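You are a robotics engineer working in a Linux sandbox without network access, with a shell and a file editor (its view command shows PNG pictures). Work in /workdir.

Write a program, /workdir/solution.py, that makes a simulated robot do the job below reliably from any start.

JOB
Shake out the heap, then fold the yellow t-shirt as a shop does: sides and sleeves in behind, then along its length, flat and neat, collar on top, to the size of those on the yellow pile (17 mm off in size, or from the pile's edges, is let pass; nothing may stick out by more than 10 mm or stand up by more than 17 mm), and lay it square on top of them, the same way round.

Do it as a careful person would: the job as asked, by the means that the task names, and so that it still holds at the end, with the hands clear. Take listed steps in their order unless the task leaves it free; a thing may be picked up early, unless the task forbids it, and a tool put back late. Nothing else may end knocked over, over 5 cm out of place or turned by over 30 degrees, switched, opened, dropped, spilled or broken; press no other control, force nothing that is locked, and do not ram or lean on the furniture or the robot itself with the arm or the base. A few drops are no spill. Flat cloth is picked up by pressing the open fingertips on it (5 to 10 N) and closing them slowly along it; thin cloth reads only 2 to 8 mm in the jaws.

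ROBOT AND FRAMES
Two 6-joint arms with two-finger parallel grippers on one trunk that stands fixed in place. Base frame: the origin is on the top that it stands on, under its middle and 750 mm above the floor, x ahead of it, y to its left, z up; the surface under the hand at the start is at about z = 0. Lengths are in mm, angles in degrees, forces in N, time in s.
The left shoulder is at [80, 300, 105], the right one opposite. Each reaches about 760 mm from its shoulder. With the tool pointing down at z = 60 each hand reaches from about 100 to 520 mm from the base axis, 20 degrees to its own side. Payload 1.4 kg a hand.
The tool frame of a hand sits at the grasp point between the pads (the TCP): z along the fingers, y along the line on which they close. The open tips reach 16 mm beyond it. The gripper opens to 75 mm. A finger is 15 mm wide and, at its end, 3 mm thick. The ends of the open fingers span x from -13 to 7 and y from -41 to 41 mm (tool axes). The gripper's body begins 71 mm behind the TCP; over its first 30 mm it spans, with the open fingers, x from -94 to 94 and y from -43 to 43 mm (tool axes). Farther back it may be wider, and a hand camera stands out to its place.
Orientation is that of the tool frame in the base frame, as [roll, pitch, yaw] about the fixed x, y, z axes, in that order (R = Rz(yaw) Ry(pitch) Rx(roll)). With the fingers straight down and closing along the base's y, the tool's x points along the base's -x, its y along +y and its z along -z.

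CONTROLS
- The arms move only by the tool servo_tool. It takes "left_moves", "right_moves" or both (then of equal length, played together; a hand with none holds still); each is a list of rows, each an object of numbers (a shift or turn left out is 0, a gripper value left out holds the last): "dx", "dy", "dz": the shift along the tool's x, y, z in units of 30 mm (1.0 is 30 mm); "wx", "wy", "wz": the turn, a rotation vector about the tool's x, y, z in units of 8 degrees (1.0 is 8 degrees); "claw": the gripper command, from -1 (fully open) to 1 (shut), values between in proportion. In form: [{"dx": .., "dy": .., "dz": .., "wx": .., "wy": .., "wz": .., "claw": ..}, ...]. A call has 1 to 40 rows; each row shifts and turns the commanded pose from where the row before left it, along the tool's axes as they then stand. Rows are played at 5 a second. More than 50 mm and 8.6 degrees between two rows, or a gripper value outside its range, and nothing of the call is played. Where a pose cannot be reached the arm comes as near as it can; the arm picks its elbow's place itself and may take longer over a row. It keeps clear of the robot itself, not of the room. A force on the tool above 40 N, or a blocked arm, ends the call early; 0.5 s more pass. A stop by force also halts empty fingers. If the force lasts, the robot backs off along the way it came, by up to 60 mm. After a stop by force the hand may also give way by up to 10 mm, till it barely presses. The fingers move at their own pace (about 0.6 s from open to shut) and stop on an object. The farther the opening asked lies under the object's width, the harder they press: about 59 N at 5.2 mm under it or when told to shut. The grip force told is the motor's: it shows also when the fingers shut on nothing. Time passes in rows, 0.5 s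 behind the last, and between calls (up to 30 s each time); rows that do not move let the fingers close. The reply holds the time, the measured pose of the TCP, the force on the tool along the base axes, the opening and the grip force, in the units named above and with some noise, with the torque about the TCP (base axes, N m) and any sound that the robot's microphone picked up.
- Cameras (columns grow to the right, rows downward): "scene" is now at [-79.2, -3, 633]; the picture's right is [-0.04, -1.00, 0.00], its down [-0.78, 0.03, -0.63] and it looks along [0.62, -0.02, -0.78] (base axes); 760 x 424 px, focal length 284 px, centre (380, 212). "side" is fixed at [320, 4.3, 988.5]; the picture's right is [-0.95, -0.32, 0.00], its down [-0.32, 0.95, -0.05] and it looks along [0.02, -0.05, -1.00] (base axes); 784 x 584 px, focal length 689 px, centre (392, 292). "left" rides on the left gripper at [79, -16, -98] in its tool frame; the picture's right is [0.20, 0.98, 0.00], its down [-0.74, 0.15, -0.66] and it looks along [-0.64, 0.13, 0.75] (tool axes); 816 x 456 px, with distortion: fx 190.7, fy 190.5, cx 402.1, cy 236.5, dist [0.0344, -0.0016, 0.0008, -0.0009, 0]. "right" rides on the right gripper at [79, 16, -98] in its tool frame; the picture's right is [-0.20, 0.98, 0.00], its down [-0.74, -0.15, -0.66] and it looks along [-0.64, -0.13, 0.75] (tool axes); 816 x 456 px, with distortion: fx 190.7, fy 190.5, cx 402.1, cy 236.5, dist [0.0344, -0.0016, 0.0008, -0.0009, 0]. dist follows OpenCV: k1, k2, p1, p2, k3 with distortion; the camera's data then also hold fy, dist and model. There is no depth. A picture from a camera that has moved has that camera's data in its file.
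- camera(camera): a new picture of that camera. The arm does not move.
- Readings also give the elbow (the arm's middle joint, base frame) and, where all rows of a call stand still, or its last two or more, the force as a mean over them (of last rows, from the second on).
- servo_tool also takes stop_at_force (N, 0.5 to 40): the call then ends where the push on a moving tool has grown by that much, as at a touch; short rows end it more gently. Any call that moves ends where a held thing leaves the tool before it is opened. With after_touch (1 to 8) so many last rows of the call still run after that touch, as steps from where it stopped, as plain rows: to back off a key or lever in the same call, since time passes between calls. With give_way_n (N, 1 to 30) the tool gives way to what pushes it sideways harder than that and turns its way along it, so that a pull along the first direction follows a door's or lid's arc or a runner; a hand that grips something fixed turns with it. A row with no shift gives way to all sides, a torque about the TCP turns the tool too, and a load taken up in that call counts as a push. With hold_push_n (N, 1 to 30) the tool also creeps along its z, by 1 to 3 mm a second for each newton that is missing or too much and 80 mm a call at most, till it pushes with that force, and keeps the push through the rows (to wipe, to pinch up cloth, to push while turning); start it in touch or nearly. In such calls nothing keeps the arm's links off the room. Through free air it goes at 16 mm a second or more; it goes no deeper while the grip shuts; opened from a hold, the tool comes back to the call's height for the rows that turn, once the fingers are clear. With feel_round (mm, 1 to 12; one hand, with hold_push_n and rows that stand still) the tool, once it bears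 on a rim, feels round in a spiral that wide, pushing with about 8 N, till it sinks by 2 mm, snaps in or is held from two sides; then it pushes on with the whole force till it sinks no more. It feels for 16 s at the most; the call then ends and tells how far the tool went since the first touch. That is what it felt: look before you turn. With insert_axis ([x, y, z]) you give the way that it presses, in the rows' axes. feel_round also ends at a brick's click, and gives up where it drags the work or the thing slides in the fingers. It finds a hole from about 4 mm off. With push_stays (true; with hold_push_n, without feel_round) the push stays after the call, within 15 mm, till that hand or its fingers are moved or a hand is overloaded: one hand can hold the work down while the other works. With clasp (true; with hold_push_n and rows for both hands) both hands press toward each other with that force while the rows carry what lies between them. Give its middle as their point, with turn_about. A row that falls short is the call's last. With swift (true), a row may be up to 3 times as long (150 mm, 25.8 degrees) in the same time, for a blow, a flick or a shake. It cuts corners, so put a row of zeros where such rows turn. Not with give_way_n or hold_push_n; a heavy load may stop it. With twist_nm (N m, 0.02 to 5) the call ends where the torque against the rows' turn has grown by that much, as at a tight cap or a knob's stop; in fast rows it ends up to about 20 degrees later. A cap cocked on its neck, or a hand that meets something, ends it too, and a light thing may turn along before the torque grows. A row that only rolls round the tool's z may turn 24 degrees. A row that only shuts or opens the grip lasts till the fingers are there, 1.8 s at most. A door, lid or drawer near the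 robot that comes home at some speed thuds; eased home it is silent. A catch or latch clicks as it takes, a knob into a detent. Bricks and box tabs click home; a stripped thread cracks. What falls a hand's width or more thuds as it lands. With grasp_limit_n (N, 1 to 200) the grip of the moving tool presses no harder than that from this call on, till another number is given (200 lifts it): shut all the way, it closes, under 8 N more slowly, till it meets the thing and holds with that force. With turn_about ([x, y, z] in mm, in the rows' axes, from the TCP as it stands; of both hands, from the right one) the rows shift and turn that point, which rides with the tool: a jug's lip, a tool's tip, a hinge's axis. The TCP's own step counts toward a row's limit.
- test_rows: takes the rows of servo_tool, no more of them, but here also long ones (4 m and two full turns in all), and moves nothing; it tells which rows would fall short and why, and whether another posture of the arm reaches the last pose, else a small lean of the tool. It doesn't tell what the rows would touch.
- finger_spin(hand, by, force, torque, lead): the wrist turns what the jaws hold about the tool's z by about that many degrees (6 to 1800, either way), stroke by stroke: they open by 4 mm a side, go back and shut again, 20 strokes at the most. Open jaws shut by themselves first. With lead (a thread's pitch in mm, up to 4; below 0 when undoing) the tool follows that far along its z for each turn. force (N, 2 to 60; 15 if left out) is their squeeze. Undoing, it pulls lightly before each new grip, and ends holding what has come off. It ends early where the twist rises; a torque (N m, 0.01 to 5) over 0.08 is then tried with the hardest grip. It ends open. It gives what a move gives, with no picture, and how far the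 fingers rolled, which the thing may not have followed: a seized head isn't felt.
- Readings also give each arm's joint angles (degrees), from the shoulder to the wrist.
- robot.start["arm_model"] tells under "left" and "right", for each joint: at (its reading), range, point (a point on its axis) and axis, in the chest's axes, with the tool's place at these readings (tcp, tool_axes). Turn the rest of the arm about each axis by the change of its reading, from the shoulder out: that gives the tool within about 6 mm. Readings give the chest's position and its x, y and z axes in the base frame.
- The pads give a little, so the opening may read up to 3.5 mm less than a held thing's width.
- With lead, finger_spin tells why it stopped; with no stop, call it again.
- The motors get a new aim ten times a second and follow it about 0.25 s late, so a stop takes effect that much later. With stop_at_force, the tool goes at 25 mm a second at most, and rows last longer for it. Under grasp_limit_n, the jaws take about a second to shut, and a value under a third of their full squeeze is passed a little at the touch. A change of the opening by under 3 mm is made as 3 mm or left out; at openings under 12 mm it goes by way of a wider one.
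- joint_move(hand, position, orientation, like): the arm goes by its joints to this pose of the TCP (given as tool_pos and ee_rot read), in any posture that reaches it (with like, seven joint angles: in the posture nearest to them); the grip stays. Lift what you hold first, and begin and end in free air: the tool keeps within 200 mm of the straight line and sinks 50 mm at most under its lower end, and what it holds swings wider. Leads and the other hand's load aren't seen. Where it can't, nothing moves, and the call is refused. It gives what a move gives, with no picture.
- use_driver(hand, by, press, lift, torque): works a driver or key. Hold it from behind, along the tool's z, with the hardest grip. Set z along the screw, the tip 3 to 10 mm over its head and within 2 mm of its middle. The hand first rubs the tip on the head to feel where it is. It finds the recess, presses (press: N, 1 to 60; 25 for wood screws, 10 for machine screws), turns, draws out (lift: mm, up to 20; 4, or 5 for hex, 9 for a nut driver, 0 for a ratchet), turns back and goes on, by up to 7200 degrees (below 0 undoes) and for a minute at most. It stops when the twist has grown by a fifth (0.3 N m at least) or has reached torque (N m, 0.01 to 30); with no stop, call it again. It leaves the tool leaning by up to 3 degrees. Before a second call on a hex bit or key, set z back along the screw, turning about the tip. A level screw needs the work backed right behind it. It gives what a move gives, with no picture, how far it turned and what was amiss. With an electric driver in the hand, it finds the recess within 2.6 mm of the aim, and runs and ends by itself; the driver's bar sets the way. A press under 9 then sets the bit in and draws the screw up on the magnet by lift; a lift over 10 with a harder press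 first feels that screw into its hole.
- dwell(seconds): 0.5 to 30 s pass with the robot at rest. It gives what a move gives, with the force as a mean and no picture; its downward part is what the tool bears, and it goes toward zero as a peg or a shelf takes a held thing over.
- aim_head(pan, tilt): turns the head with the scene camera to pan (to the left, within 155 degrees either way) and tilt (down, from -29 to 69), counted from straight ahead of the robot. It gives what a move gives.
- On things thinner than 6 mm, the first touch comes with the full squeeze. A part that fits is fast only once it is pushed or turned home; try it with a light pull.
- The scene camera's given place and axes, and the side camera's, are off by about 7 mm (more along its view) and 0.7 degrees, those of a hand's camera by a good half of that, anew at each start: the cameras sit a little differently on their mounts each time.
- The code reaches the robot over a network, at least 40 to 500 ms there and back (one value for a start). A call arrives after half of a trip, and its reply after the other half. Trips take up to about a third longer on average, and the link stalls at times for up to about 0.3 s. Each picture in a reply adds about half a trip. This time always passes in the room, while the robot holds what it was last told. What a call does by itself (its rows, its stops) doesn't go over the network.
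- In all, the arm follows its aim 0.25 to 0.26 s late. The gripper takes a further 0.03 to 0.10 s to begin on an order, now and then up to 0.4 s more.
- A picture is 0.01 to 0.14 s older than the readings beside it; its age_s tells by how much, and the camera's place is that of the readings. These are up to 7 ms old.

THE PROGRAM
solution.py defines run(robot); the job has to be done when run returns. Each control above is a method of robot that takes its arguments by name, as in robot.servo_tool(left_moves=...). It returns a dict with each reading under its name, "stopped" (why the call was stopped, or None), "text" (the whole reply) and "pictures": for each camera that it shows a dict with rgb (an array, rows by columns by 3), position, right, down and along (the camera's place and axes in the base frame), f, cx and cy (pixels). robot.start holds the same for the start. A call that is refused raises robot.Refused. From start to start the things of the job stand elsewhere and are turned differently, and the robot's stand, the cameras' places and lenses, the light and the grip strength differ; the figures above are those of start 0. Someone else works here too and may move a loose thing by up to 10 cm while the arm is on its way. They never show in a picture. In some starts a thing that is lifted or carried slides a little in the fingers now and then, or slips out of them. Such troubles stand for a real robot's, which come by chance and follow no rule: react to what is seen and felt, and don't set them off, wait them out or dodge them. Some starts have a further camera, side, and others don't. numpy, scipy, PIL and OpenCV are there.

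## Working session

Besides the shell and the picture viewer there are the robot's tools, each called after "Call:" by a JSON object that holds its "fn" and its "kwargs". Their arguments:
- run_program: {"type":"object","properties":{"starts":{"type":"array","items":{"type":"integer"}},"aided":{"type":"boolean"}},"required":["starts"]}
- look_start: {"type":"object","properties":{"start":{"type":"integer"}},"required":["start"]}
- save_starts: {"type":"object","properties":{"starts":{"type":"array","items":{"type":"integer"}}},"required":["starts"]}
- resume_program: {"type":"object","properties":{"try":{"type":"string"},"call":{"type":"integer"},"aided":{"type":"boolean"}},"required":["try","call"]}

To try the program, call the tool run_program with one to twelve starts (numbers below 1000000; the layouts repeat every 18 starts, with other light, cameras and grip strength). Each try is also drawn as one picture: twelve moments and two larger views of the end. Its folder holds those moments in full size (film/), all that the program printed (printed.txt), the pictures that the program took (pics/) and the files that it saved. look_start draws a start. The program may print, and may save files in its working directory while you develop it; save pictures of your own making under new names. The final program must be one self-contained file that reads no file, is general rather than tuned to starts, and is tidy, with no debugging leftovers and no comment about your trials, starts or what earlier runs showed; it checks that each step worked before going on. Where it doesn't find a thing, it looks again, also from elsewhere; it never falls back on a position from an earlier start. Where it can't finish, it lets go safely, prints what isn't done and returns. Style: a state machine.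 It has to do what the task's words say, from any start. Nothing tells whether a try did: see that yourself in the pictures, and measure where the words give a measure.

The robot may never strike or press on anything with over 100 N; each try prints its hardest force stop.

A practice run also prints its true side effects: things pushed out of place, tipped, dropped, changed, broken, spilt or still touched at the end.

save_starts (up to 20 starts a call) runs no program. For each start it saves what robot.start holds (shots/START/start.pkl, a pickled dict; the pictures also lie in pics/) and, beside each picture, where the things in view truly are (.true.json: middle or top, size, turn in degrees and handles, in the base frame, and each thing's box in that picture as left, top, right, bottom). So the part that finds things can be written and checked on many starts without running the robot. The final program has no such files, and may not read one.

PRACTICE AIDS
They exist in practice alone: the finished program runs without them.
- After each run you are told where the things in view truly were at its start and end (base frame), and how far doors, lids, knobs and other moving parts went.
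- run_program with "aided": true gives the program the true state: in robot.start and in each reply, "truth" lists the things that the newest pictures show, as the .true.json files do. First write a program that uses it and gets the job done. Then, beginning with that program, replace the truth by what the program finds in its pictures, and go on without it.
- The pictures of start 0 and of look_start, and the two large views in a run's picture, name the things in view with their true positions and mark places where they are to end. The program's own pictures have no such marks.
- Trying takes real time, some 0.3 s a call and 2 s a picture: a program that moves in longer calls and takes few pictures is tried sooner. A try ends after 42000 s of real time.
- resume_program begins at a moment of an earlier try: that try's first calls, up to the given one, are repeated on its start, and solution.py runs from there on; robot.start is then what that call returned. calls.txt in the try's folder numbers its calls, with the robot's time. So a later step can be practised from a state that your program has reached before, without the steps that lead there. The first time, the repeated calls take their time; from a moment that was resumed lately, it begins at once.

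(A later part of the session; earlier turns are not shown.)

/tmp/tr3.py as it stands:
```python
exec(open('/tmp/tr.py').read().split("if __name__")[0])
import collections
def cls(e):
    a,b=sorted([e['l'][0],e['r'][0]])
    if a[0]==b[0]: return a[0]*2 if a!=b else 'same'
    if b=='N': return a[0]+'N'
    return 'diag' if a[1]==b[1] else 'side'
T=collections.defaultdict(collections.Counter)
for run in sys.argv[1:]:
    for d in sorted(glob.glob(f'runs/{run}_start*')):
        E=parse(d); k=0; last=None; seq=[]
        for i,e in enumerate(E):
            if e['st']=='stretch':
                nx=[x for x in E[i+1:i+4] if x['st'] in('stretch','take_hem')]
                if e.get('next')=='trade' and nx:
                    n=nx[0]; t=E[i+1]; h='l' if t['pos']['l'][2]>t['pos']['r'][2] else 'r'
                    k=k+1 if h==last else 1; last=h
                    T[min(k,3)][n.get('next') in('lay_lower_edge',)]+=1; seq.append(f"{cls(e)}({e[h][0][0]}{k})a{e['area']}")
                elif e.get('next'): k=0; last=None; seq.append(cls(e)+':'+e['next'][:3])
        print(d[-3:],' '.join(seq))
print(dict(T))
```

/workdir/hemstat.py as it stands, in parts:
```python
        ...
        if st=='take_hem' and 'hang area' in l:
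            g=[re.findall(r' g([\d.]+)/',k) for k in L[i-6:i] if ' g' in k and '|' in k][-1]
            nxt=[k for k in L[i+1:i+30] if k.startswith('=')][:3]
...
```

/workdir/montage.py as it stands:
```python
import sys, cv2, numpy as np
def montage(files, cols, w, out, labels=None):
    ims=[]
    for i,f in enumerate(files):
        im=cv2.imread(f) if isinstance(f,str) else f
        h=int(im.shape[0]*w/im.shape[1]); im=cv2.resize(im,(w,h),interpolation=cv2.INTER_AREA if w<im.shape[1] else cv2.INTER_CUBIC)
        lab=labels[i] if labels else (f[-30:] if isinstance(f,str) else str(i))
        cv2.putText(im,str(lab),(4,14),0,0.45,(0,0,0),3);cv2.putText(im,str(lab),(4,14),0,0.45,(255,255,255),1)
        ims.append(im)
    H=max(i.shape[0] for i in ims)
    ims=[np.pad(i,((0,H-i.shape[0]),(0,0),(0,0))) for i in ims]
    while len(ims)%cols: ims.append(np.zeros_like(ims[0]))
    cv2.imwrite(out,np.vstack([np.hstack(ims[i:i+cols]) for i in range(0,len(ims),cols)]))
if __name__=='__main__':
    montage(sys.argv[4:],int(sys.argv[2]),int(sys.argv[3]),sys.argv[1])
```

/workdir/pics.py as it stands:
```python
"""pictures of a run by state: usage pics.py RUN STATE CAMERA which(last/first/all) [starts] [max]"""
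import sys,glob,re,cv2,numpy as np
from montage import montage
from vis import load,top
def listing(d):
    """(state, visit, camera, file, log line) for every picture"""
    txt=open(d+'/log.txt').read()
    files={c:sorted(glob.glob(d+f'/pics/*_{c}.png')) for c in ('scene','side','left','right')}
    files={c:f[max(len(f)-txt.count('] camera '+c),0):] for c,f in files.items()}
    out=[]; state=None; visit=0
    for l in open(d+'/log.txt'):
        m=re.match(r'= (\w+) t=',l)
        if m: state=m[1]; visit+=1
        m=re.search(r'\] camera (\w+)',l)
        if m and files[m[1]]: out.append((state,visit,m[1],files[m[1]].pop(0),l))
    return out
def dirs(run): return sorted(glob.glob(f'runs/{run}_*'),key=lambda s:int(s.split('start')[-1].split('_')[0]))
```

```bash
cd /workdir; grep -H "=   spread\|=   strip\|=   corners\|=   bundle\|=   cuff\|=   side\|stacked\|truly\|TROUBLE\|retry" runs/073_start*/log.txt | sed 's/runs.073_start//; s/.log.txt:=//; s/, /,/g' | cut -c1-200; cat /tmp/cs2.py; python /tmp/cs2.py 073
```

```text
270   spread [431,155,166,246,1] [116,3]
270   spread [428,155,166,212,1] [121,-5]
270   spread [426,154,174,208,0] [127,-1]
270   cuff [338,173]
270   side 1.0 [4,-13,4,11,13,13,15,15,16,14,12,14,17,19,21,22,23,21,18,-8]
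270   side 1.0 [-3,-32,1,6,8,8,10,10,10,12,11,11,11,11,13,13,15,12,11,-14]
270   side 1.0 [-7,-42,-4,1,3,6,7,6,8,9,9,8,6,6,7,4,6,3,3,-14]
270   cuff [330,-199]
270   retry the fingers hold too little
270   cuff [316,-201]
270   side -1.0 [3,4,2,0,2,0,1,1,2,3,3,5,2,2,4,7,5,6,6,4]
270   side -1.0 [3,2,2,2,2,-3,-2,1,2,0,0,2,2,0,1,1,2,1,0,-6]
270   strip [423,78,1] [111,-10] [[69,-71],[78,-76],[84,-84],[90,-88]]
270   corners [[364,86],[390,-85]] across [53,-57]
270   corners [[361,92],[367,-105]] across [53,-57]
270   bundle [214,173,184] [392,-10] misfit [-9,-11] bulge 2
270   stacked bare [223,180] print [11,4] over [[7,-13],[4,3]] bulge 4
270   truly top 75.0 corners [[-92,70,48],[-81,-80,52],[103,99,66],[113,-71,61]] neck [-85,-5] centre [17,7] pile [408.0,-266.0] 87.0
270 TROUBLE Spoilt the shirt does not lie square on the pile | line []
271   spread [403,153,192,222,0] [131,1]
271   cuff [340,193]
271   side 1.0 [14,19,17,17,19,19,21,22,19,21,19,20,21,18,20,20,18,19,16,-91]
271   side 1.0 [2,6,6,9,11,14,15,16,17,15,16,14,15,12,13,11,12,9,6,3]
271   side 1.0 [-3,0,3,4,5,6,10,10,8,9,8,8,6,3,1,1,-1,-4,-10,-14]
271   cuff [328,-217]
271   side -1.0 [-41,0,-1,-1,-3,0,4,5,5,6,-86,-86,-87,-88,7,10,12,9,6,-91]
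271   side -1.0 [-46,-4,-7,-6,-5,-3,2,2,2,4,-86,-86,-87,-88,1,1,2,0,-1,-91]
271   strip [406,85,-1] [122,5] [[74,-82],[85,-84],[90,-91],[92,-93]]
271   corners [[360,87],[368,-102]] across [63,-62]
271   corners [[360,88],[364,-102]] across [63,-62]
271   bundle [203,184,185] [385,-3] misfit [-20,0] bulge 5
271   stacked bare [221,179] print [-26,-1] over [[1,3],[8,9]] bulge 4
271   truly top 75.0 corners [[-106,93,49],[-102,-101,46],[108,85,60],[103,-94,58]] neck [-115,-5] centre [5,-2] pile [393.0,-234.0] 91.0
271 TROUBLE Spoilt the shirt does not lie square on the pile | line []
271 TROUBLE Trouble a move was stopped | line ['grab','move','play']
272   spread [400,156,192,206,2] [114,-7]
272   cuff [348,191]
272   side 1.0 [-20,3,9,8,9,9,10,6,9,9,7,-86,-87,-88,-88,9,11,11,7,1]
272   side 1.0 [-4,-4,-4,-2,1,1,4,1,3,4,4,4,-87,7,7,7,8,8,5,1]
272   side 1.0 [-7,-6,-4,-2,-1,-2,1,-1,1,0,1,1,-87,-2,-2,-2,-2,-2,-8,-9]
272   cuff [338,-201]
272   side -1.0 [2,-58,-5,-2,0,1,3,4,5,7,11,10,5,9,8,9,11,9,6,-91]
272   side -1.0 [-1,-4,-6,-2,0,-2,0,1,2,4,8,7,5,6,5,6,8,4,0,-91]
272   side -1.0 [-6,-7,-8,-5,-3,-2,0,1,0,4,5,4,2,0,2,0,1,-2,-7,-91]
272   strip [403,81,1] [109,-7] [[70,-79],[83,-82],[87,-89],[95,-87]]
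272   corners [[350,102],[348,-90]] across [53,-53]
272   corners [[343,97],[351,-91]] across [53,-53]
272   bundle [202,179,181] [368,-1] misfit [-21,-5] bulge 4
272   stacked bare [220,177] print [-10,-4] over [[3,-7],[4,9]] bulge 2
272   truly top 78.0 corners [[-84,98,48],[-91,-97,62],[109,82,57],[103,-87,56]] neck [-100,2] centre [8,-3] pile [408.0,-233.0] 91.0
275   spread [377,155,204,202,-1] [124,2]
275   cuff [340,197]
275   side 1.0 [-4,-66,-5,-5,-6,-7,-8,-7,-5,-4,-1,0,1,1,3,3,5,-2,5,-91]
275   side 1.0 [-5,-67,-5,-5,-6,-7,-8,-7,-5,-4,-3,0,1,-1,0,1,2,-3,3,-91]
275   cuff [344,-199]
275   retry no clear way for the arm
275   cuff [326,-189]
275   side -1.0 [-4,-5,-81,-82,2,5,8,8,8,10,-86,-86,-87,-88,-88,-16,2,1,-4,-91]
275   side -1.0 [-18,-17,-4,-5,-2,0,4,6,6,7,-86,-86,-87,-88,-88,-42,1,-1,-4,-91]
275   side -1.0 [-31,-29,-13,-11,-8,-4,-1,2,2,5,3,-86,-87,-88,-88,3,1,-1,-4,-91]
275   strip [383,81,-3] [127,7] [[71,-67],[79,-83],[94,-87],[96,-81]]
275   retry a move was stopped
275   strip [390,80,-2] [125,4] [[69,-65],[81,-82],[91,-88],[92,-85]]
275   corners [[359,99],[366,-83]] across [56,-53]
275   corners [[356,110],[352,-92]] across [56,-53]
275   bundle [203,178,178] [384,1] misfit [-20,-6] bulge 4
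275   stacked bare [223,179] print [-21,2] over [[3,-2],[2,9]] bulge 7
275   truly top 81.0 corners [[-106,92,43],[-94,-94,50],[91,91,58],[103,-80,60]] neck [-109,-9] centre [5,1] pile [409.0,-251.0] 88.0
277   spread [382,157,200,238,2] [139,14]
277   cuff [344,199]
277   side 1.0 [11,-55,13,13,14,13,13,13,11,12,9,-86,-87,-88,-88,-81,6,4,1,-22]
277   side 1.0 [3,6,6,6,7,7,8,8,8,9,6,7,7,7,8,6,6,4,1,-16]
277   side 1.0 [-2,-1,1,1,5,5,3,6,6,7,6,7,5,5,6,3,4,4,-2,-91]
277   side 1.0 [-4,-1,1,1,2,2,3,4,6,4,4,5,5,2,3,3,1,1,-5,-91]
277   side 1.0 [-4,-1,1,1,2,2,3,3,3,4,1,2,2,-1,0,-3,-2,-5,-11,-91]
277   cuff [328,-227]
277   side -1.0 [-11,-57,0,1,3,1,3,1,1,0,-86,-86,-87,-88,-88,-28,-3,1,-5,-91]
277   strip [391,86,1] [138,19] [[80,-81],[87,-85],[87,-88],[86,-91]]
277   retry the fingers hold too little
277   strip [404,87,1] [130,19] [[80,-83],[87,-87],[89,-88],[88,-88]]
277   retry the fingers hold too little
277   strip [414,87,1] [124,19] [[82,-85],[87,-87],[90,-87],[89,-89]]
277   corners [[358,89],[351,-91]] across [61,-65]
277   corners [[360,91],[351,-92]] across [61,-65]
277   bundle [209,184,182] [384,18] misfit [-14,0] bulge 2
277   stacked bare [220,178] print [-25,9] over [[-5,5],[10,10]] bulge 4
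277   truly top 76.0 corners [[-123,83,48],[-99,-93,51],[96,96,60],[97,-86,60]] neck [-121,13] centre [-1,1] pile [388.0,-211.0] 90.0
277 TROUBLE Spoilt the shirt does not lie square on the pile | line []
278   spread [451,160,200,206,-2] [135,14]
278   cuff [358,199]
278   retry the fingers hold too little
278   cuff [346,197]
278   side 1.0 [14,14,13,15,14,16,15,16,15,14,15,15,14,14,13,14,13,14,12,10]
278   side 1.0 [4,7,8,7,9,10,10,9,9,8,9,9,7,8,7,8,6,7,5,4]
278   side 1.0 [-1,2,0,1,5,5,7,5,6,5,4,5,4,2,1,1,2,1,-2,-3]
278   cuff [346,-199]
278   side -1.0 [-36,-4,1,3,8,8,6,3,5,3,-86,-86,-87,-88,-88,-31,-3,-4,-8,-7]
278   side -1.0 [-42,-4,-4,0,3,3,3,3,3,3,-86,-86,-87,-88,-88,-44,-3,-4,-8,-7]
278   side -1.0 [-49,-9,-9,-5,-2,0,1,0,0,3,-4,-86,-87,-88,-88,-4,-3,-4,-5,-7]
278   strip [450,84,-3] [131,17] [[79,-77],[85,-85],[85,-87],[83,-85]]
278   corners [[374,87],[365,-75]] across [59,-47]
278   corners [[370,91],[362,-90]] across [59,-47]
278   bundle [211,169,174] [395,9] misfit [-12,-15] bulge 6
278   stacked bare [226,182] print [-27,10] over [[-2,2],[6,0]] bulge 4
278   truly top 79.0 corners [[-120,81,46],[-107,-84,54],[99,91,48],[102,-80,55]] neck [-115,3] centre [1,3] pile [378.0,-223.0] 91.0
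279   spread [395,149,228,158,3] [116,-10]
279   retry no clear way for the arm
279   spread [366,142,186,164,-1] [138,2]
283   spread [449,160,214,202,-1] [123,12]
283   cuff [348,213]
283   retry the fingers hold too little
283   cuff [330,207]
283   side 1.0 [4,7,8,9,10,9,11,12,13,12,13,13,13,12,14,12,14,12,15,14]
283   side 1.0 [-9,-5,-2,-4,2,1,2,3,4,3,4,6,4,5,4,4,6,7,5,6]
283   side 1.0 [-11,-9,-8,-6,-4,-3,-2,-3,-3,-1,-3,-1,-3,-3,-3,-5,-4,-6,-5,-7]
283   cuff [338,-197]
283   side -1.0 [2,-56,1,0,-3,-3,1,4,7,10,10,11,11,13,14,17,21,21,23,19]
283   side -1.0 [-4,-6,-6,-4,-7,-9,-4,0,2,3,3,4,2,4,5,5,6,6,6,3]
283   side -1.0 [-4,-6,-6,-6,-7,-9,-4,-2,0,1,-2,-1,-3,-3,-2,-3,-2,-4,-5,-6]
283   strip [436,81,1] [118,12] [[73,-77],[82,-78],[88,-88],[92,-93]]
283   retry the fingers hold too little
283   strip [436,83,1] [114,14] [[76,-80],[84,-80],[88,-89],[90,-95]]
283   retry the fingers hold too little
283   strip [436,83,1] [108,14] [[77,-79],[84,-82],[89,-89],[91,-93]]
283   corners [[356,101],[365,-95]] across [62,-62]
283   corners [[350,106],[359,-97]] across [62,-62]
283   bundle [211,184,181] [373,20] misfit [-12,0] bulge 2
283   stacked bare [220,178] print [-2,3] over [[7,-8],[8,11]] bulge 5
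283   truly top 73.0 corners [[-95,94,59],[-87,-97,51],[101,94,52],[112,-83,51]] neck [-95,-14] centre [11,0] pile [393.0,-221.0] 90.0
283 TROUBLE Spoilt the shirt does not lie square on the pile | line []
285   spread [403,159,192,236,2] [116,4]
285   cuff [356,191]
285   side 1.0 [16,17,-72,14,15,15,16,15,16,14,14,12,12,12,10,10,11,10,7,5]
285   side 1.0 [3,4,4,5,7,7,8,8,8,8,5,6,6,3,4,3,4,4,1,-2]
285   side 1.0 [-3,-1,-1,1,2,4,5,5,5,6,5,6,3,3,4,3,4,4,1,-2]
285   side 1.0 [-4,-4,-1,1,2,2,5,5,5,6,2,3,3,3,4,1,4,1,-3,-5]
285   side 1.0 [-4,-4,-1,1,2,2,2,2,2,3,2,3,0,0,1,-2,-2,-3,-9,-9]
285   cuff [314,-227]
285   side -1.0 [15,11,-72,-66,-65,-62,-80,-84,-85,-85,-86,-86,-87,-88,-88,-2,-1,-90,-91,-91]
285   strip [414,85,4] [107,-10] [[80,-83],[86,-86],[87,-86],[85,-85]]
285   retry the fingers hold too little
285   strip [421,82,5] [103,-10] [[75,-77],[83,-83],[83,-87],[81,-91]]
285   retry the fingers hold too little
285   strip [428,83,4] [97,-8] [[75,-79],[84,-83],[87,-87],[83,-89]]
285   corners [[367,79],[361,-95]] across [57,-58]
285   corners [[361,84],[352,-103]] across [57,-58]
285   bundle [205,174,183] [356,4] misfit [-18,-10] bulge 5
285   stacked bare [217,176] print [-3,-5] over [[7,-10],[-1,11]] bulge 4
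285   truly top 79.0 corners [[-80,85,58],[-86,-96,61],[114,81,60],[106,-99,67]] neck [-93,3] centre [17,-6] pile [394.0,-244.0] 90.0
286   spread [432,157,214,236,3] [141,-8]
286   cuff [344,213]
286   retry the fingers hold too little
286   cuff [296,231]
286   side 1.0 [16,19,18,20,20,-83,-83,-84,-85,-75,-31,17,13,11,12,9,9,9,5,0]
286   side 1.0 [9,9,10,12,14,15,-83,15,15,13,12,11,10,7,7,7,5,6,3,-11]
286   side 1.0 [1,3,5,6,9,9,8,9,8,7,6,4,3,0,0,0,-3,-4,-8,-91]
286   cuff [288,-225]
286   side -1.0 [3,2,-25,-80,-82,4,2,3,3,-2,-86,-86,-87,-88,-88,-6,3,3,-1,-22]
286   strip [431,90,4] [123,-8] [[83,-89],[91,-89],[88,-91],[84,-96]]
286   retry the fingers hold too little
286   strip [428,90,5] [120,-14] [[85,-89],[91,-89],[87,-93],[82,-98]]
286   corners [[359,90],[356,-99]] across [62,-68]
286   corners [[356,94],[366,-92]] across [62,-68]
286   bundle [209,184,182] [383,5] misfit [-14,0] bulge 3
286   stacked bare [235,189] print [-20,10] over [[-8,2],[16,10]] bulge 3
286   truly top 73.0 corners [[-92,108,47],[-97,-86,52],[95,97,57],[95,-82,60]] neck [-108,12] centre [1,7] pile [388.0,-223.0] 95.0
286 TROUBLE Spoilt the shirt does not lie square on the pile | line []
287   retry no clear way for the arm
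import sys; sys.path.insert(0,'/workdir')
from pics import *
import json
for _f in sorted(glob.glob('/workdir/src/[a-c]_*.py')): exec(open(_f).read())
ims=[];lab=[]
for d in dirs(sys.argv[1]):
    n=d.split('start')[-1]
    if len(sys.argv)>2 and n not in sys.argv[2].split(','): continue
    A=listing(d); f=lambda st,c:[e for e in A if e[0]==st and e[2]==c]
    L=open(d+'/log.txt').read().split('\n'); idx=[k for k,l in enumerate(L) if l.startswith('= check_stack')]
    for i,e in zip(idx,f('check_stack','right')):
        T=[json.loads(x.split('TRUTH ')[1]) for x in L[i:i+7] if 'TRUTH' in x]
        s=T[0]; p=max([t for t in T if t['name'].startswith('folded')],key=lambda t:t['centre'][2]); tp=Frame(p['centre'],p['yaw']-90)
        vb=View(load([b for b in f('sight_pile','right') if b[1]<e[1]][-1][3])); v=View(load(e[3]))
        fr=Folded(vb,tp,(PILE_TOP-13,)).frame
        g=raster((-150,165),(-135,135),0.6)[::-1,::-1]
        px=lambda uv:(int((135-uv[1])/.6),int((165-uv[0])/.6))
        P=raised(fr.place(g),PILE_TOP+12); im=np.clip(np.stack([v.sample(v.picture['rgb'][...,k],P) for k in (2,1,0)],-1)*1.25,0,255).astype(np.uint8).copy()
        cv2.rectangle(im,px((114.5,94.5)),px((-114.5,-94.5)),(255,255,255),1)
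        for q in list(tp.local(np.array(s['corners'])))+[tp.local(np.array(s['neck']))]: cv2.circle(im,px(q),4,(255,0,255),-1)
        for q in list(tp.local(np.array(s['own_corners'])))[:2]: cv2.circle(im,px(q),4,(255,255,0),-1)
        ims.append(im); lab.append(n)
montage(ims,4,450,'v/a.png',lab)
```

View /workdir/v/a.png

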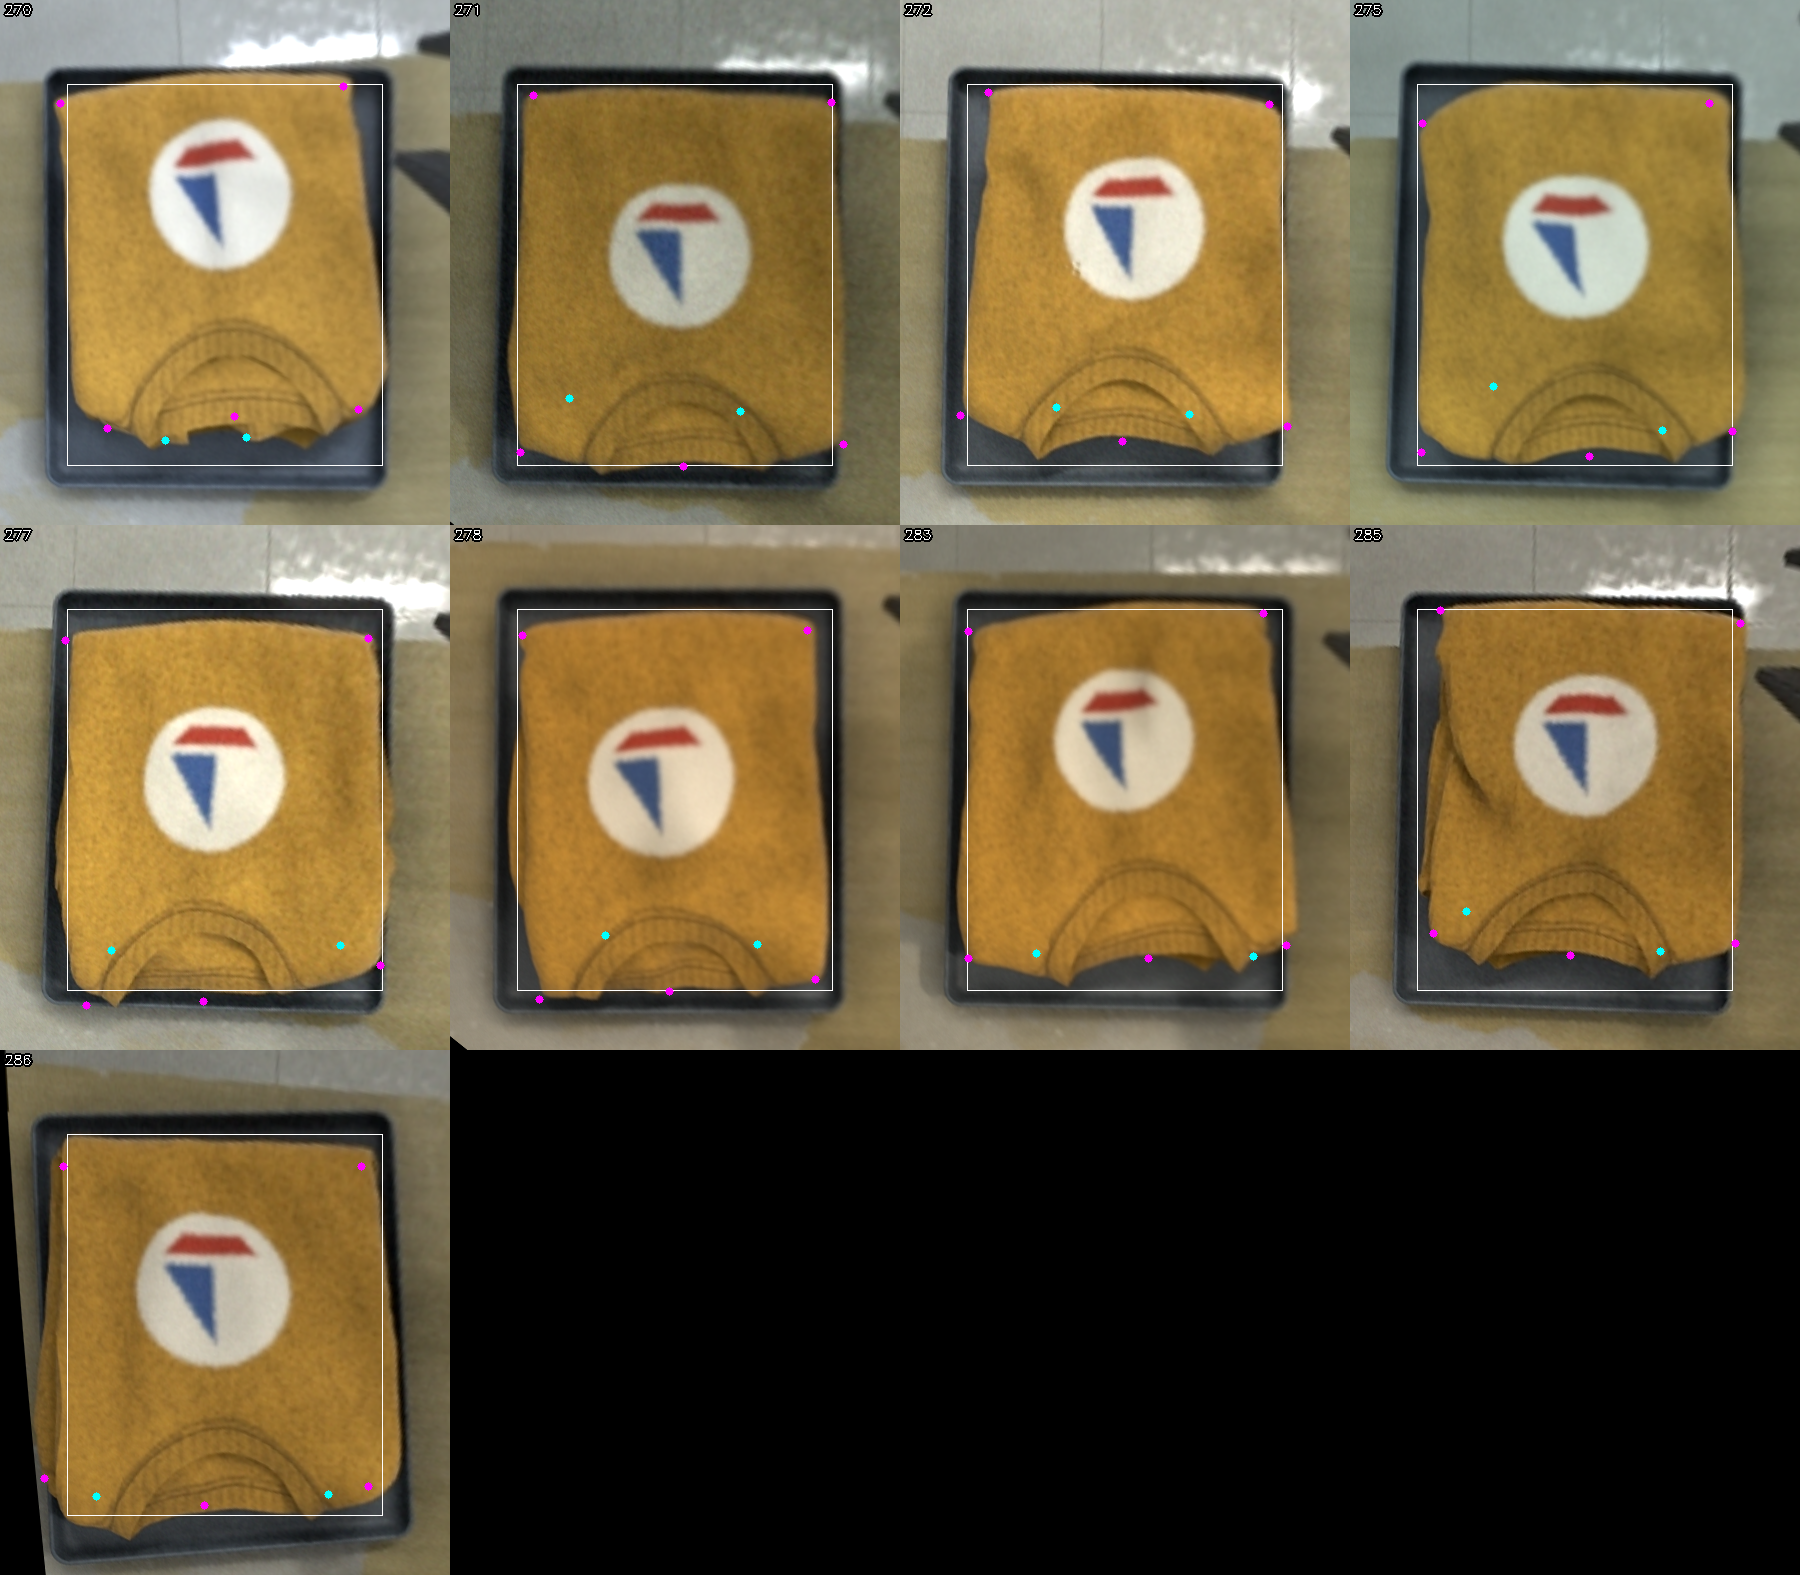

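```bash
cd /workdir; grep -B7 -A3 "retry a move was stopped" runs/073_start275/log.txt | cut -c1-420; echo; grep -B6 -A8 "TROUBLE Trouble a move" runs/073_start271/log.txt | cut -c1-380; for s in 277 283 285 286; do echo $s; awk '/^= fold_length/,/^= flatten /' runs/073_start$s/log.txt | grep -E "g[0-9.]+/[1-9]|retry" | head -5| cut -c1-200; done; for s in 275 279 287; do grep -B4 "retry no clear" runs/073_start$s/log.txt | cut -c1-250; done
```

```text
    match left [142, 66] offset [6, -9] level 10 moved 8
    match right [134, -53] offset [6, 12] level -0 moved 23
 #145 [4687s t=275.2]    | l6 [150,56,28] e[6,5,-32] a[-9,-38,-111] F[0,2,5] g38.4/0 | r6 [138,-43,22] e[-14,18,-28] a[-4,39,105] F[1,-7,16] g38.0/0
    match left [142, 66] offset [4, -12] level 7 moved 3
    match right [134, -53] offset [3, 12] level 2 moved 3
 #146 [4733s t=276.7]   stopped in row 2 (right hand): the force on the tool passed its limit at 40 N (the readings are from after the stop); the commanded pose is now the measured one | l3 [154,48,32] e[7,-9,10] a[-9,-38,-111] F[0,0,0] g14.8/0 | r3 [140,-40,24] e[0,1,13] a[-4,39,105] F[-1,0,-1] g15.2/0
   >> stopped in row 2 (right hand): the force on the tool passed its limit at 40 N (the readings are from after the stop); the commanded pose is now the measured one
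=   retry a move was stopped
 #147 [4768s t=278.0]    | l3 [154,51,92] e[0,3,61] a[-7,-41,-112] F[1,1,0] g29.6/0 | r3 [140,-42,84] e[0,-1,61] a[-4,44,104] F[0,1,-3] g30.0/0
 #148 [4772s t=281.7]    | l15 [330,320,229] e[175,272,133] a[-7,-41,-112] F[0,2,1] g29.6/0 | r15 [330,-319,231] e[190,-278,142] a[-2,49,112] F[-3,0,-4] g30.0/0
 #149 [4772s t=] camera scene  [[142,-12,23],[150,25,21],[506,28,17],[489,-82,28]] n[527,-12,-39] open 0.45 top 31.0

= clear_pile t=492.3 #242
 #243 [8897s t=493.9]    | l5 [275,319,398] e[-55,-1,168] a[26,2,4] F[0,1,-3] g30.0/0 | r5 [270,-320,401] e[-60,0,171] a[26,-2,-4] F[0,-2,2] g29.6/0
 #244 [8898s t=495.3] aim_head  
 #245 [8899s t=] camera scene  [[312,-275,50],[318,-172,48],[344,-256,63],[363,-212,52]] n[278,-241,47] open 0.3 top 75.0
 #246 [9000s t=501.9]   stopped in row 15 (right hand): the held thing left the tool; the commanded pose is now the measured one | r16 [401,-233,70] e[131,87,-330] a[62,-6,-5] F[0,1,0] g13.9/4
   >> stopped in row 15 (right hand): the held thing left the tool; the commanded pose is now the measured one
= TROUBLE Trouble a move was stopped | line ['grab', 'move', 'play']
 #247 [9030s t=503.4]    | l3 [274,319,464] e[4,-1,64] a[62,6,5] F[1,-1,-3] g30.0/0 | r3 [400,-233,130] e[-1,0,60] a[12,2,11] F[0,-1,-2] g29.8/0
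 #248 [9035s t=505.2]    | l6 [334,320,231] e[64,0,-234] a[69,7,5] F[0,0,1] g30.0/0 | r6 [330,-320,225] e[-71,-87,90] a[12,2,11] F[2,0,0] g29.8/0
= clear_pile t=505.2 #248
 #249 [9036s t=506.8]    | l5 [275,319,399] e[-55,-1,169] a[26,2,4] F[-1,-2,-3] g30.0/0 | r5 [273,-320,397] e[-57,0,167] a[26,-2,-4] F[1,-2,-3] g29.8/0
 #250 [9037s t=] camera scene  [[313,-273,50],[317,-172,48],[347,-254,67],[364,-224,53]] n[283,-237,49] open 0.28 top 88.0
 #251 [9160s t=514.0]    | r16 [399,-232,67] e[129,88,-333] a[62,-6,-5] F[-1,0,6] g8.9/54
 #252 [9205s t=515.9]    | r6 [396,-234,293] e[-1,-1,235] a[10,2,11] F[4,0,3] g8.7/53
 #253 [9233s t=517.1]    | l3 [274,318,465] e[4,-2,65] a[62,6,5] F[-1,1,-4] g30.0/0
277
 #206 [8578s t=444.9]    | l4 [133,70,30] e[2,-2,7] a[-17,-42,-99] F[0,0,3] g2.7/11 | r4 [143,-34,23] e[3,4,8] a[-18,42,101] F[0,0,3] g1.9/58
=   retry the fingers hold too little
 #214 [8679s t=460.6]    | l4 [130,73,30] e[0,-2,7] a[-16,-36,-99] F[1,0,0] g2.1/58 | r4 [139,-38,23] e[1,4,8] a[-17,36,101] F[2,1,4] g2.1/58
=   retry the fingers hold too little
 #222 [8764s t=476.1]    | l4 [127,73,30] e[2,-3,7] a[-16,-35,-99] F[0,0,2] g2.3/58 | r4 [133,-43,23] e[2,3,8] a[-17,35,101] F[1,1,2] g2.1/58
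283
 #124 [4058s t=230.1]    | l4 [129,62,26] e[2,-1,6] a[-17,-41,-99] F[0,-1,3] g2.2/8 | r4 [128,-41,22] e[1,1,8] a[-18,41,101] F[0,0,2] g1.9/55
=   retry the fingers hold too little
 #132 [4222s t=246.1]    | l4 [124,66,26] e[0,-1,6] a[-16,-37,-99] F[-1,-1,2] g2.2/55 | r4 [129,-39,23] e[2,2,8] a[-17,37,101] F[2,1,4] g2.6/56
=   retry the fingers hold too little
 #140 [4498s t=265.7]    | l4 [120,64,27] e[0,-1,7] a[-16,-37,-99] F[0,0,2] g2.6/55 | r4 [122,-40,22] e[1,3,8] a[-17,37,101] F[0,-1,3] g2.6/55
285
 #166 [7737s t=375.4]    | l3 [121,47,25] e[2,-2,5] a[-15,-33,-96] F[0,0,3] g0.0/41 | r3 [129,-63,26] e[1,1,7] a[-18,40,104] F[0,0,3] g2.7/53
=   retry the fingers hold too little
 #174 [7845s t=392.6]    | l3 [116,47,24] e[2,-2,6] a[-14,-33,-95] F[0,0,2] g0.0/31 | r3 [126,-60,26] e[2,2,7] a[-18,40,105] F[0,0,1] g2.5/53
=   retry the fingers hold too little
 #182 [8050s t=414.6]    | l4 [106,45,25] e[1,-4,10] a[-5,-33,-96] F[0,0,4] g1.9/53 | r4 [119,-56,28] e[1,2,12] a[-9,36,104] F[0,0,2] g4.9/9
286
 #103 [3318s t=200.2]    | l4 [130,55,24] e[2,-3,8] a[-14,-37,-96] F[0,-2,2] g1.9/54 | r4 [126,-63,27] e[3,4,9] a[-19,35,104] F[0,1,3] g2.2/54
=   retry the fingers hold too little
 #110 [3388s t=211.7]    | l6 [129,51,23] e[1,-1,-32] a[-3,-27,-103] F[-1,1,6] g39.0/0 | r6 [126,-75,25] e[-15,6,-32] a[-5,35,113] F[-1,-3,9] g36.4/1
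 #111 [3722s t=222.6]    | l3 [129,47,24] e[3,-8,8] a[-1,-31,-103] F[0,1,4] g3.8/20 | r3 [125,-68,24] e[1,8,5] a[-7,31,113] F[-1,-1,3] g3.1/54
 #112 [3850s t=226.9]    | l17 [360,70,123] e[236,11,110] a[-1,-31,-103] F[-1,0,1] g3.8/20 | r17 [353,-49,124] e[231,27,107] a[-7,31,113] F[-2,0,1] g3.1/54
 #123 [4110s t=233.9]    | l7 [158,-157,28] e[-8,-7,-25] a[13,0,-18] F[0,-4,10] g30.4/0 | r7 [502,-199,19] e[22,3,-35] a[38,14,17] F[0,0,3] g30.8/0
    match right [466, -193] offset [40, -8] level -0 moved 10
    match left [150, -144] offset [3, -15] level 7 moved 3
 #124 [4140s t=235.2]    | l2 [157,-157,40] e[1,2,36] a[13,0,-18] F[-2,7,-2] g30.4/0 | r2 [494,-202,30] e[-1,-1,23] a[38,14,17] F[-6,-1,-2] g30.8/0
=   retry no clear way for the arm
 #134 [6449s t=292.3]    | l5 [127,147,20] e[-1,4,-30] a[-1,10,-84] F[-1,-1,9] g33.2/0 | r5 [136,-157,14] e[26,-15,-28] a[10,11,46] F[-2,0,6] g33.2/0
    match left [120, 125] offset [6, 22] level 2 moved 0
    match right [126, -144] offset [9, -22] level -5 moved 9
 #135 [6477s t=293.4]    | l2 [127,150,31] e[0,2,17] a[-1,10,-84] F[0,-1,-2] g33.2/0 | r2 [136,-158,27] e[1,0,21] a[8,6,46] F[-2,-2,-2] g33.2/0
=   retry no clear way for the arm
=   hang area 33k print 0 at None depths [0, 0, 407, 419, 386, 152] half 161 tilt/dep/w/over/mid [40, 332, 114, 60, -221]
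 #198 [8296s t=341.4]    | r14 [427,-207,219] e[97,-187,-331] a[65,67,46] F[-1,0,0] g4.3/57
 #199 [8317s t=342.6] aim_head  
 #200 [8319s t=] camera scene  [[434,-232,177],[495,-199,72],[327,-66,3],[457,-180,1]] n[402,-30,1] open 0.18 top 234.0
=   retry no clear way for the arm
```

```bash
cd /workdir; python /tmp/tr3.py 073; for s in 279 284 287 277; do echo "--- $s"; grep "^=" runs/073_start$s/log.txt | sed 's/, /,/g; s/depths/d/; s/tilt.dep.w.over.mid//' | cut -c1-130 | awk '/fold_side/{exit} !/choose_regrip/{printf "%s%s",($0~/^=   /?" ":"\n"),$0}' | sed 's/=  *//g'; done
```

```text
270 CC:lay
271 diag(C1)a43 side:unt diag(C1)a71 CC:lay
272 diag(C1)a56 CC:lay
275 diag(C1)a78 CC:lay
277 CN:lay HH(H1)a98 HN(N1)a55 HN(H1)a62 diag(C1)a65 CC:lay
278 diag(C1)a75 CC:lay
279 diag(C1)a37 side(H1)a69 diag(C1)a54 CC:lay HH:tra
283 diag(C1)a56 CC:lay
284 CC(C1)a44 side(H1)a71 HN:unt HN(H1)a45 diag:unt HN:tra
285 HN(N1)a47 HN(H1)a73 diag(C1)a58 CC:lay
286 CC:lay
287 HN(H1)a48 HN:unt diag(C1)a49 CC:unt diag(H1)a41 diag(H1)a52 HN(N1)a41 HN:unt diag:unt
{1: Counter({False: 16, True: 8})}
--- 279

survey t=0 #0
park_tray t=6.2 #6
grab_heap t=10.9 #9
hang t=32.1 #15 hang area 40k print 0 at None d [187,313,334,388,331,0] half 0  [-40,286,144,102,206]
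hang t=59.8 #26 hang area 28k print 0 at None d [0,0,215,401,419,0] half 0  [-40,289,84,95,280]
stretch t=84.7 #37 hang area 37k print 0 at None d [160,178,151,106,67,34] half 219  [28,128,246,113,14]
trade t=96.3 #46 hang area 20k print 0 at None d [0,119,221,233,125,0] half 219  [-40,178,108,89,113]
stretch t=120.5 #56 hang area 69k print 2646 at [30,433] d [187,190,241,271,271,208] half 179  [-30,219,270,84,38]
trade t=130.0 #63 hang area 37k print 1647 at [-6,317] d [179,287,263,233,158,74] half 179  [40,189,174,97,-156]
stretch t=155.9 #73 hang area 54k print 0 at None d [111,114,186,231,222,183] half 202  [-36,170,294,73,-3]
trade t=166.3 #81 hang area 31k print 0 at None d [71,179,194,209,272,251] half 202  [-38,173,198,79,136]
stretch t=190.9 #91 hang area 73k print 0 at None d [228,243,249,258,261,225] half 162  [-10,250,288,0,-13]
lay_lower_edge t=199.5 #97 lay from 190 352.0756597478281
take_hem t=209.0 #98 hem half 140 hang area 91k print 0 at None d [357,393,396,396,363,318] half 144  [-32,356,252,30,99]
turn_over t=225.9 #110
take_hem t=249.2 #113 hem half 136 hang area 98k print 5859 at [-15,237] d [386,419,401,383,374,374] half 140  [12,390,276,31,-38]
spread t=269.2 #124
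check_spread t=283.6 #126 spread [395,149,228,158,3] [116,-10]
take_hem t=285.2 #129 retry no clear way for the arm hem half 135 hang area 86k print 6408 at [-9,201] d [376,394,382,388,379,343] half 140  [-4,387,228,86,-8]
spread t=323.0 #148
check_spread t=337.5 #150 spread [366,142,186,164,-1] [138,2]
take_hem t=339.1 #153 hem half 120
stretch t=357.0 #163 hang area 99k print 6444 at [-25,257] d [339,336,366,372,333,291] half 143  [-20,350,246,77,35]
trade t=365.7 #168
STOP
END t=365.7 real 7637--- 284

survey t=0 #0
park_tray t=7.0 #6 tray [-7,0] 2 twist 0
grab_heap t=31.6 #19
hang t=53.9 #25 hang area 24k print 0 at None d [202,192,208,166,0,0] half 0  [40,140,108,75,-105]
hang t=83.4 #36 hang area 27k print 0 at None d [0,0,273,300,396,0] half 0  [-40,260,72,129,251]
stretch t=105.3 #47 hang area 44k print 0 at None d [140,164,182,185,128,65] half 218  [-30,168,300,0,-39]
trade t=118.6 #56 hang area 23k print 0 at None d [0,138,204,222,222,0] half 218  [-40,164,174,43,101]
stretch t=145.4 #66 hang area 71k print 5877 at [2,411] d [286,286,265,241,220,199] half 161  [30,217,246,98,-103]
trade t=155.1 #72 hang area 38k print 0 at None d [71,287,287,275,248,146] half 161  [26,252,144,63,-104]
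stretch t=182.6 #82 hang area 30k print 0 at None d [89,74,71,68,62,80] half 201  [4,101,264,140,-1]
untwist t=194.4 #90
hang t=196.6 #91 hang area 43k print 0 at None d [412,478,442,250,0,0] half 201  [40,324,120,50,-302]
stretch t=219.0 #101 hang area 45k print 0 at None d [102,174,180,165,153,114] half 180  [24,160,234,50,-5]
trade t=229.9 #108 hang area 26k print 0 at None d [0,176,206,206,194,0] half 180  [-34,179,120,96,76]
stretch t=258.4 #118 hang area 21k print 0 at None d [113,95,68,50,59,71] half 160  [12,89,198,128,-6]
untwist t=267.9 #124
hang t=270.9 #125 hang area 36k print 0 at None d [204,330,357,300,0,0] half 160  [40,258,114,38,-205]
hang t=299.9 #135 hang area 31k print 0 at None d [0,0,375,453,465,0] half 160  [-40,328,126,49,290]
stretch t=327.3 #146 hang area 38k print 0 at None d [124,106,91,139,127,100] half 194  [24,139,216,135,71]
trade t=340.6 #155
STOP
END t=340.6 real 8435--- 287

survey t=0 #0
park_tray t=4.9 #6 tray [3,-3] 1 twist 0
grab_heap t=22.1 #19
hang t=36.4 #25 hang area 46k print 0 at None d [0,346,372,420,382,0] half 0  [-38,312,144,64,221]
hang t=61.9 #36 hang area 29k print 0 at None d [0,0,42,345,426,339] half 0  [-40,281,66,118,293]
stretch t=84.6 #47 hang area 48k print 2979 at [70,456] d [84,105,120,192,204,174] half 200  [-34,148,282,60,5]
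trade t=93.7 #55 hang area 25k print 0 at None d [15,195,222,231,195,90] half 200  [40,187,126,65,-96]
stretch t=117.6 #65 hang area 27k print 0 at None d [132,120,96,75,60,75] half 170  [14,105,258,75,17]
untwist t=126.6 #73
hang t=128.5 #74 hang area 35k print 0 at None d [0,386,353,290,0,0] half 170  [34,283,132,47,-219]
hang t=152.7 #84 hang area 45k print 0 at None d [0,333,366,510,492,462] half 170  [40,412,126,46,-250]
stretch t=174.8 #95 hang area 49k print 0 at None d [68,83,203,194,185,170] half 217  [22,191,234,71,18]
trade t=185.0 #104 hang area 25k print 0 at None d [0,144,201,270,240,0] half 217  [-40,185,126,90,132]
stretch t=202.8 #114 hang area 34k print 0 at None d [81,168,225,213,135,36] half 179  [34,181,114,186,-94]
untwist t=211.4 #121
hang t=213.3 #122 hang area 36k print 0 at None d [0,0,396,420,393,399] half 179  [16,408,126,6,-65]
stretch t=229.8 #132 hang area 41k print 0 at None d [73,124,178,205,163,127] half 219  [40,163,300,-7,17]
trade t=239.6 #141 hang area 27k print 0 at None d [0,136,184,198,204,214] half 219  [-18,180,168,40,75]
stretch t=262.6 #151 hang area 52k print 0 at None d [130,283,265,241,184,121] half 154  [40,193,246,112,-87]
trade t=271.3 #158 hang area 30k print 0 at None d [251,215,233,218,176,119] half 154  [40,176,174,86,-86]
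stretch t=290.0 #168 hang area 41k print 0 at None d [54,128,170,152,152,122] half 192  [4,167,180,118,75]
trade t=300.0 #177 hang area 23k print 0 at None d [0,130,175,223,142,97] half 192  [-40,158,138,46,95]
stretch t=322.7 #187 hang area 24k print 0 at None d [0,23,56,158,185,137] half 161  [40,174,168,38,1]
untwist t=330.4 #193
hang t=331.7 #194 hang area 33k print 0 at None d [0,0,407,419,386,152] half 161  [40,332,114,60,-221] retry no clear way for the arm
stretch t=359.7 #207 hang area 30k print 0 at None d [25,46,145,163,142,118] half 180  [40,151,252,-2,16]
untwist t=369.4 #214
hang t=371.3 #215
STOP
END t=371.3 real 8925--- 277

survey t=0 #0
park_tray t=6.8 #6
grab_heap t=11.7 #9
hang t=34.4 #15 hang area 21k print 0 at None d [174,222,180,168,0,0] half 0  [30,159,138,36,-107]
hang t=62.8 #26 hang area 42k print 0 at None d [0,0,454,436,433,271] half 0  [24,414,126,42,-150]
stretch t=88.9 #37 hang area 92k print 0 at None d [290,302,302,308,344,359] half 179  [-18,310,288,7,63]
lay_lower_edge t=99.5 #44 lay from 212 362.0
take_hem t=108.9 #45 hem half 126
stretch t=120.8 #53 hang area 98k print 4734 at [-27,163] d [382,415,403,400,349,346] half 150  [16,386,198,55,-75]
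trade t=131.4 #60 hang area 51k print 0 at None d [323,344,392,425,425,296] half 150  [-40,311,204,28,218]
stretch t=152.2 #70 hang area 55k print 0 at None d [164,185,191,155,149,122] half 240  [-34,191,270,53,-48]
trade t=165.5 #80 hang area 24k print 0 at None d [0,243,222,255,219,0] half 240  [40,206,96,115,-111]
stretch t=187.2 #90 hang area 62k print 3708 at [-108,466] d [250,232,199,148,151,151] half 194  [26,182,270,97,-30]
trade t=199.3 #99 hang area 31k print 3177 at [-32,385] d [0,179,281,278,194,23] half 194  [0,281,66,63,-6]
stretch t=225.2 #109 hang area 65k print 0 at None d [185,212,236,260,203,119] half 217  [-32,208,252,92,46]
trade t=237.2 #118 hang area 33k print 0 at None d [98,230,296,251,206,0] half 217  [40,212,138,86,-145]
stretch t=263.8 #128 hang area 84k print 0 at None d [298,286,277,271,262,256] half 201  [10,274,318,-7,-18]
lay_lower_edge t=275.1 #136 lay from 190 362.0
take_hem t=283.8 #137 hem half 146 hang area 97k print 0 at None d [374,392,395,383,377,362] half 150  [16,373,264,69,-50]
turn_over t=301.4 #148
take_hem t=320.6 #151 hem half 141 hang area 99k print 6093 at [9,217] d [368,404,416,395,407,392] half 145  [12,403,276,23,-14]
spread t=347.9 #164
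check_spread t=360.5 #166 spread [382,157,200,238,2] [139,14]
```

```bash
cd /workdir; cat > /tmp/st.py <<'E'
import sys; sys.path.insert(0,'/workdir')
from pics import *
ims=[];lab=[]
for n in sys.argv[1].split(','):
    d='runs/'+n.replace('_','_start'); A=listing(d); L=open(d+'/log.txt').read().split('\n')
    seen=set()
    for e in A:
        if e[2]=='scene' and e[0] in('stretch','hang') and e[1] not in seen:
            seen.add(e[1]); i=L.index(e[4].rstrip('\n')); g=[re.findall(r'g([\d.]+)/',l) for l in L[i-3:i]]; g=[x for x in g if x][-1]
            ims.append(cv2.imread(e[3])[:380,130:630]); lab.append(n[4:]+' '+e[0][:3]+' '+' '.join(g))
montage(ims,6,320,'v/a.png',lab)
E
python /tmp/st.py 073_284,073_287
```

```text
(no output)
```

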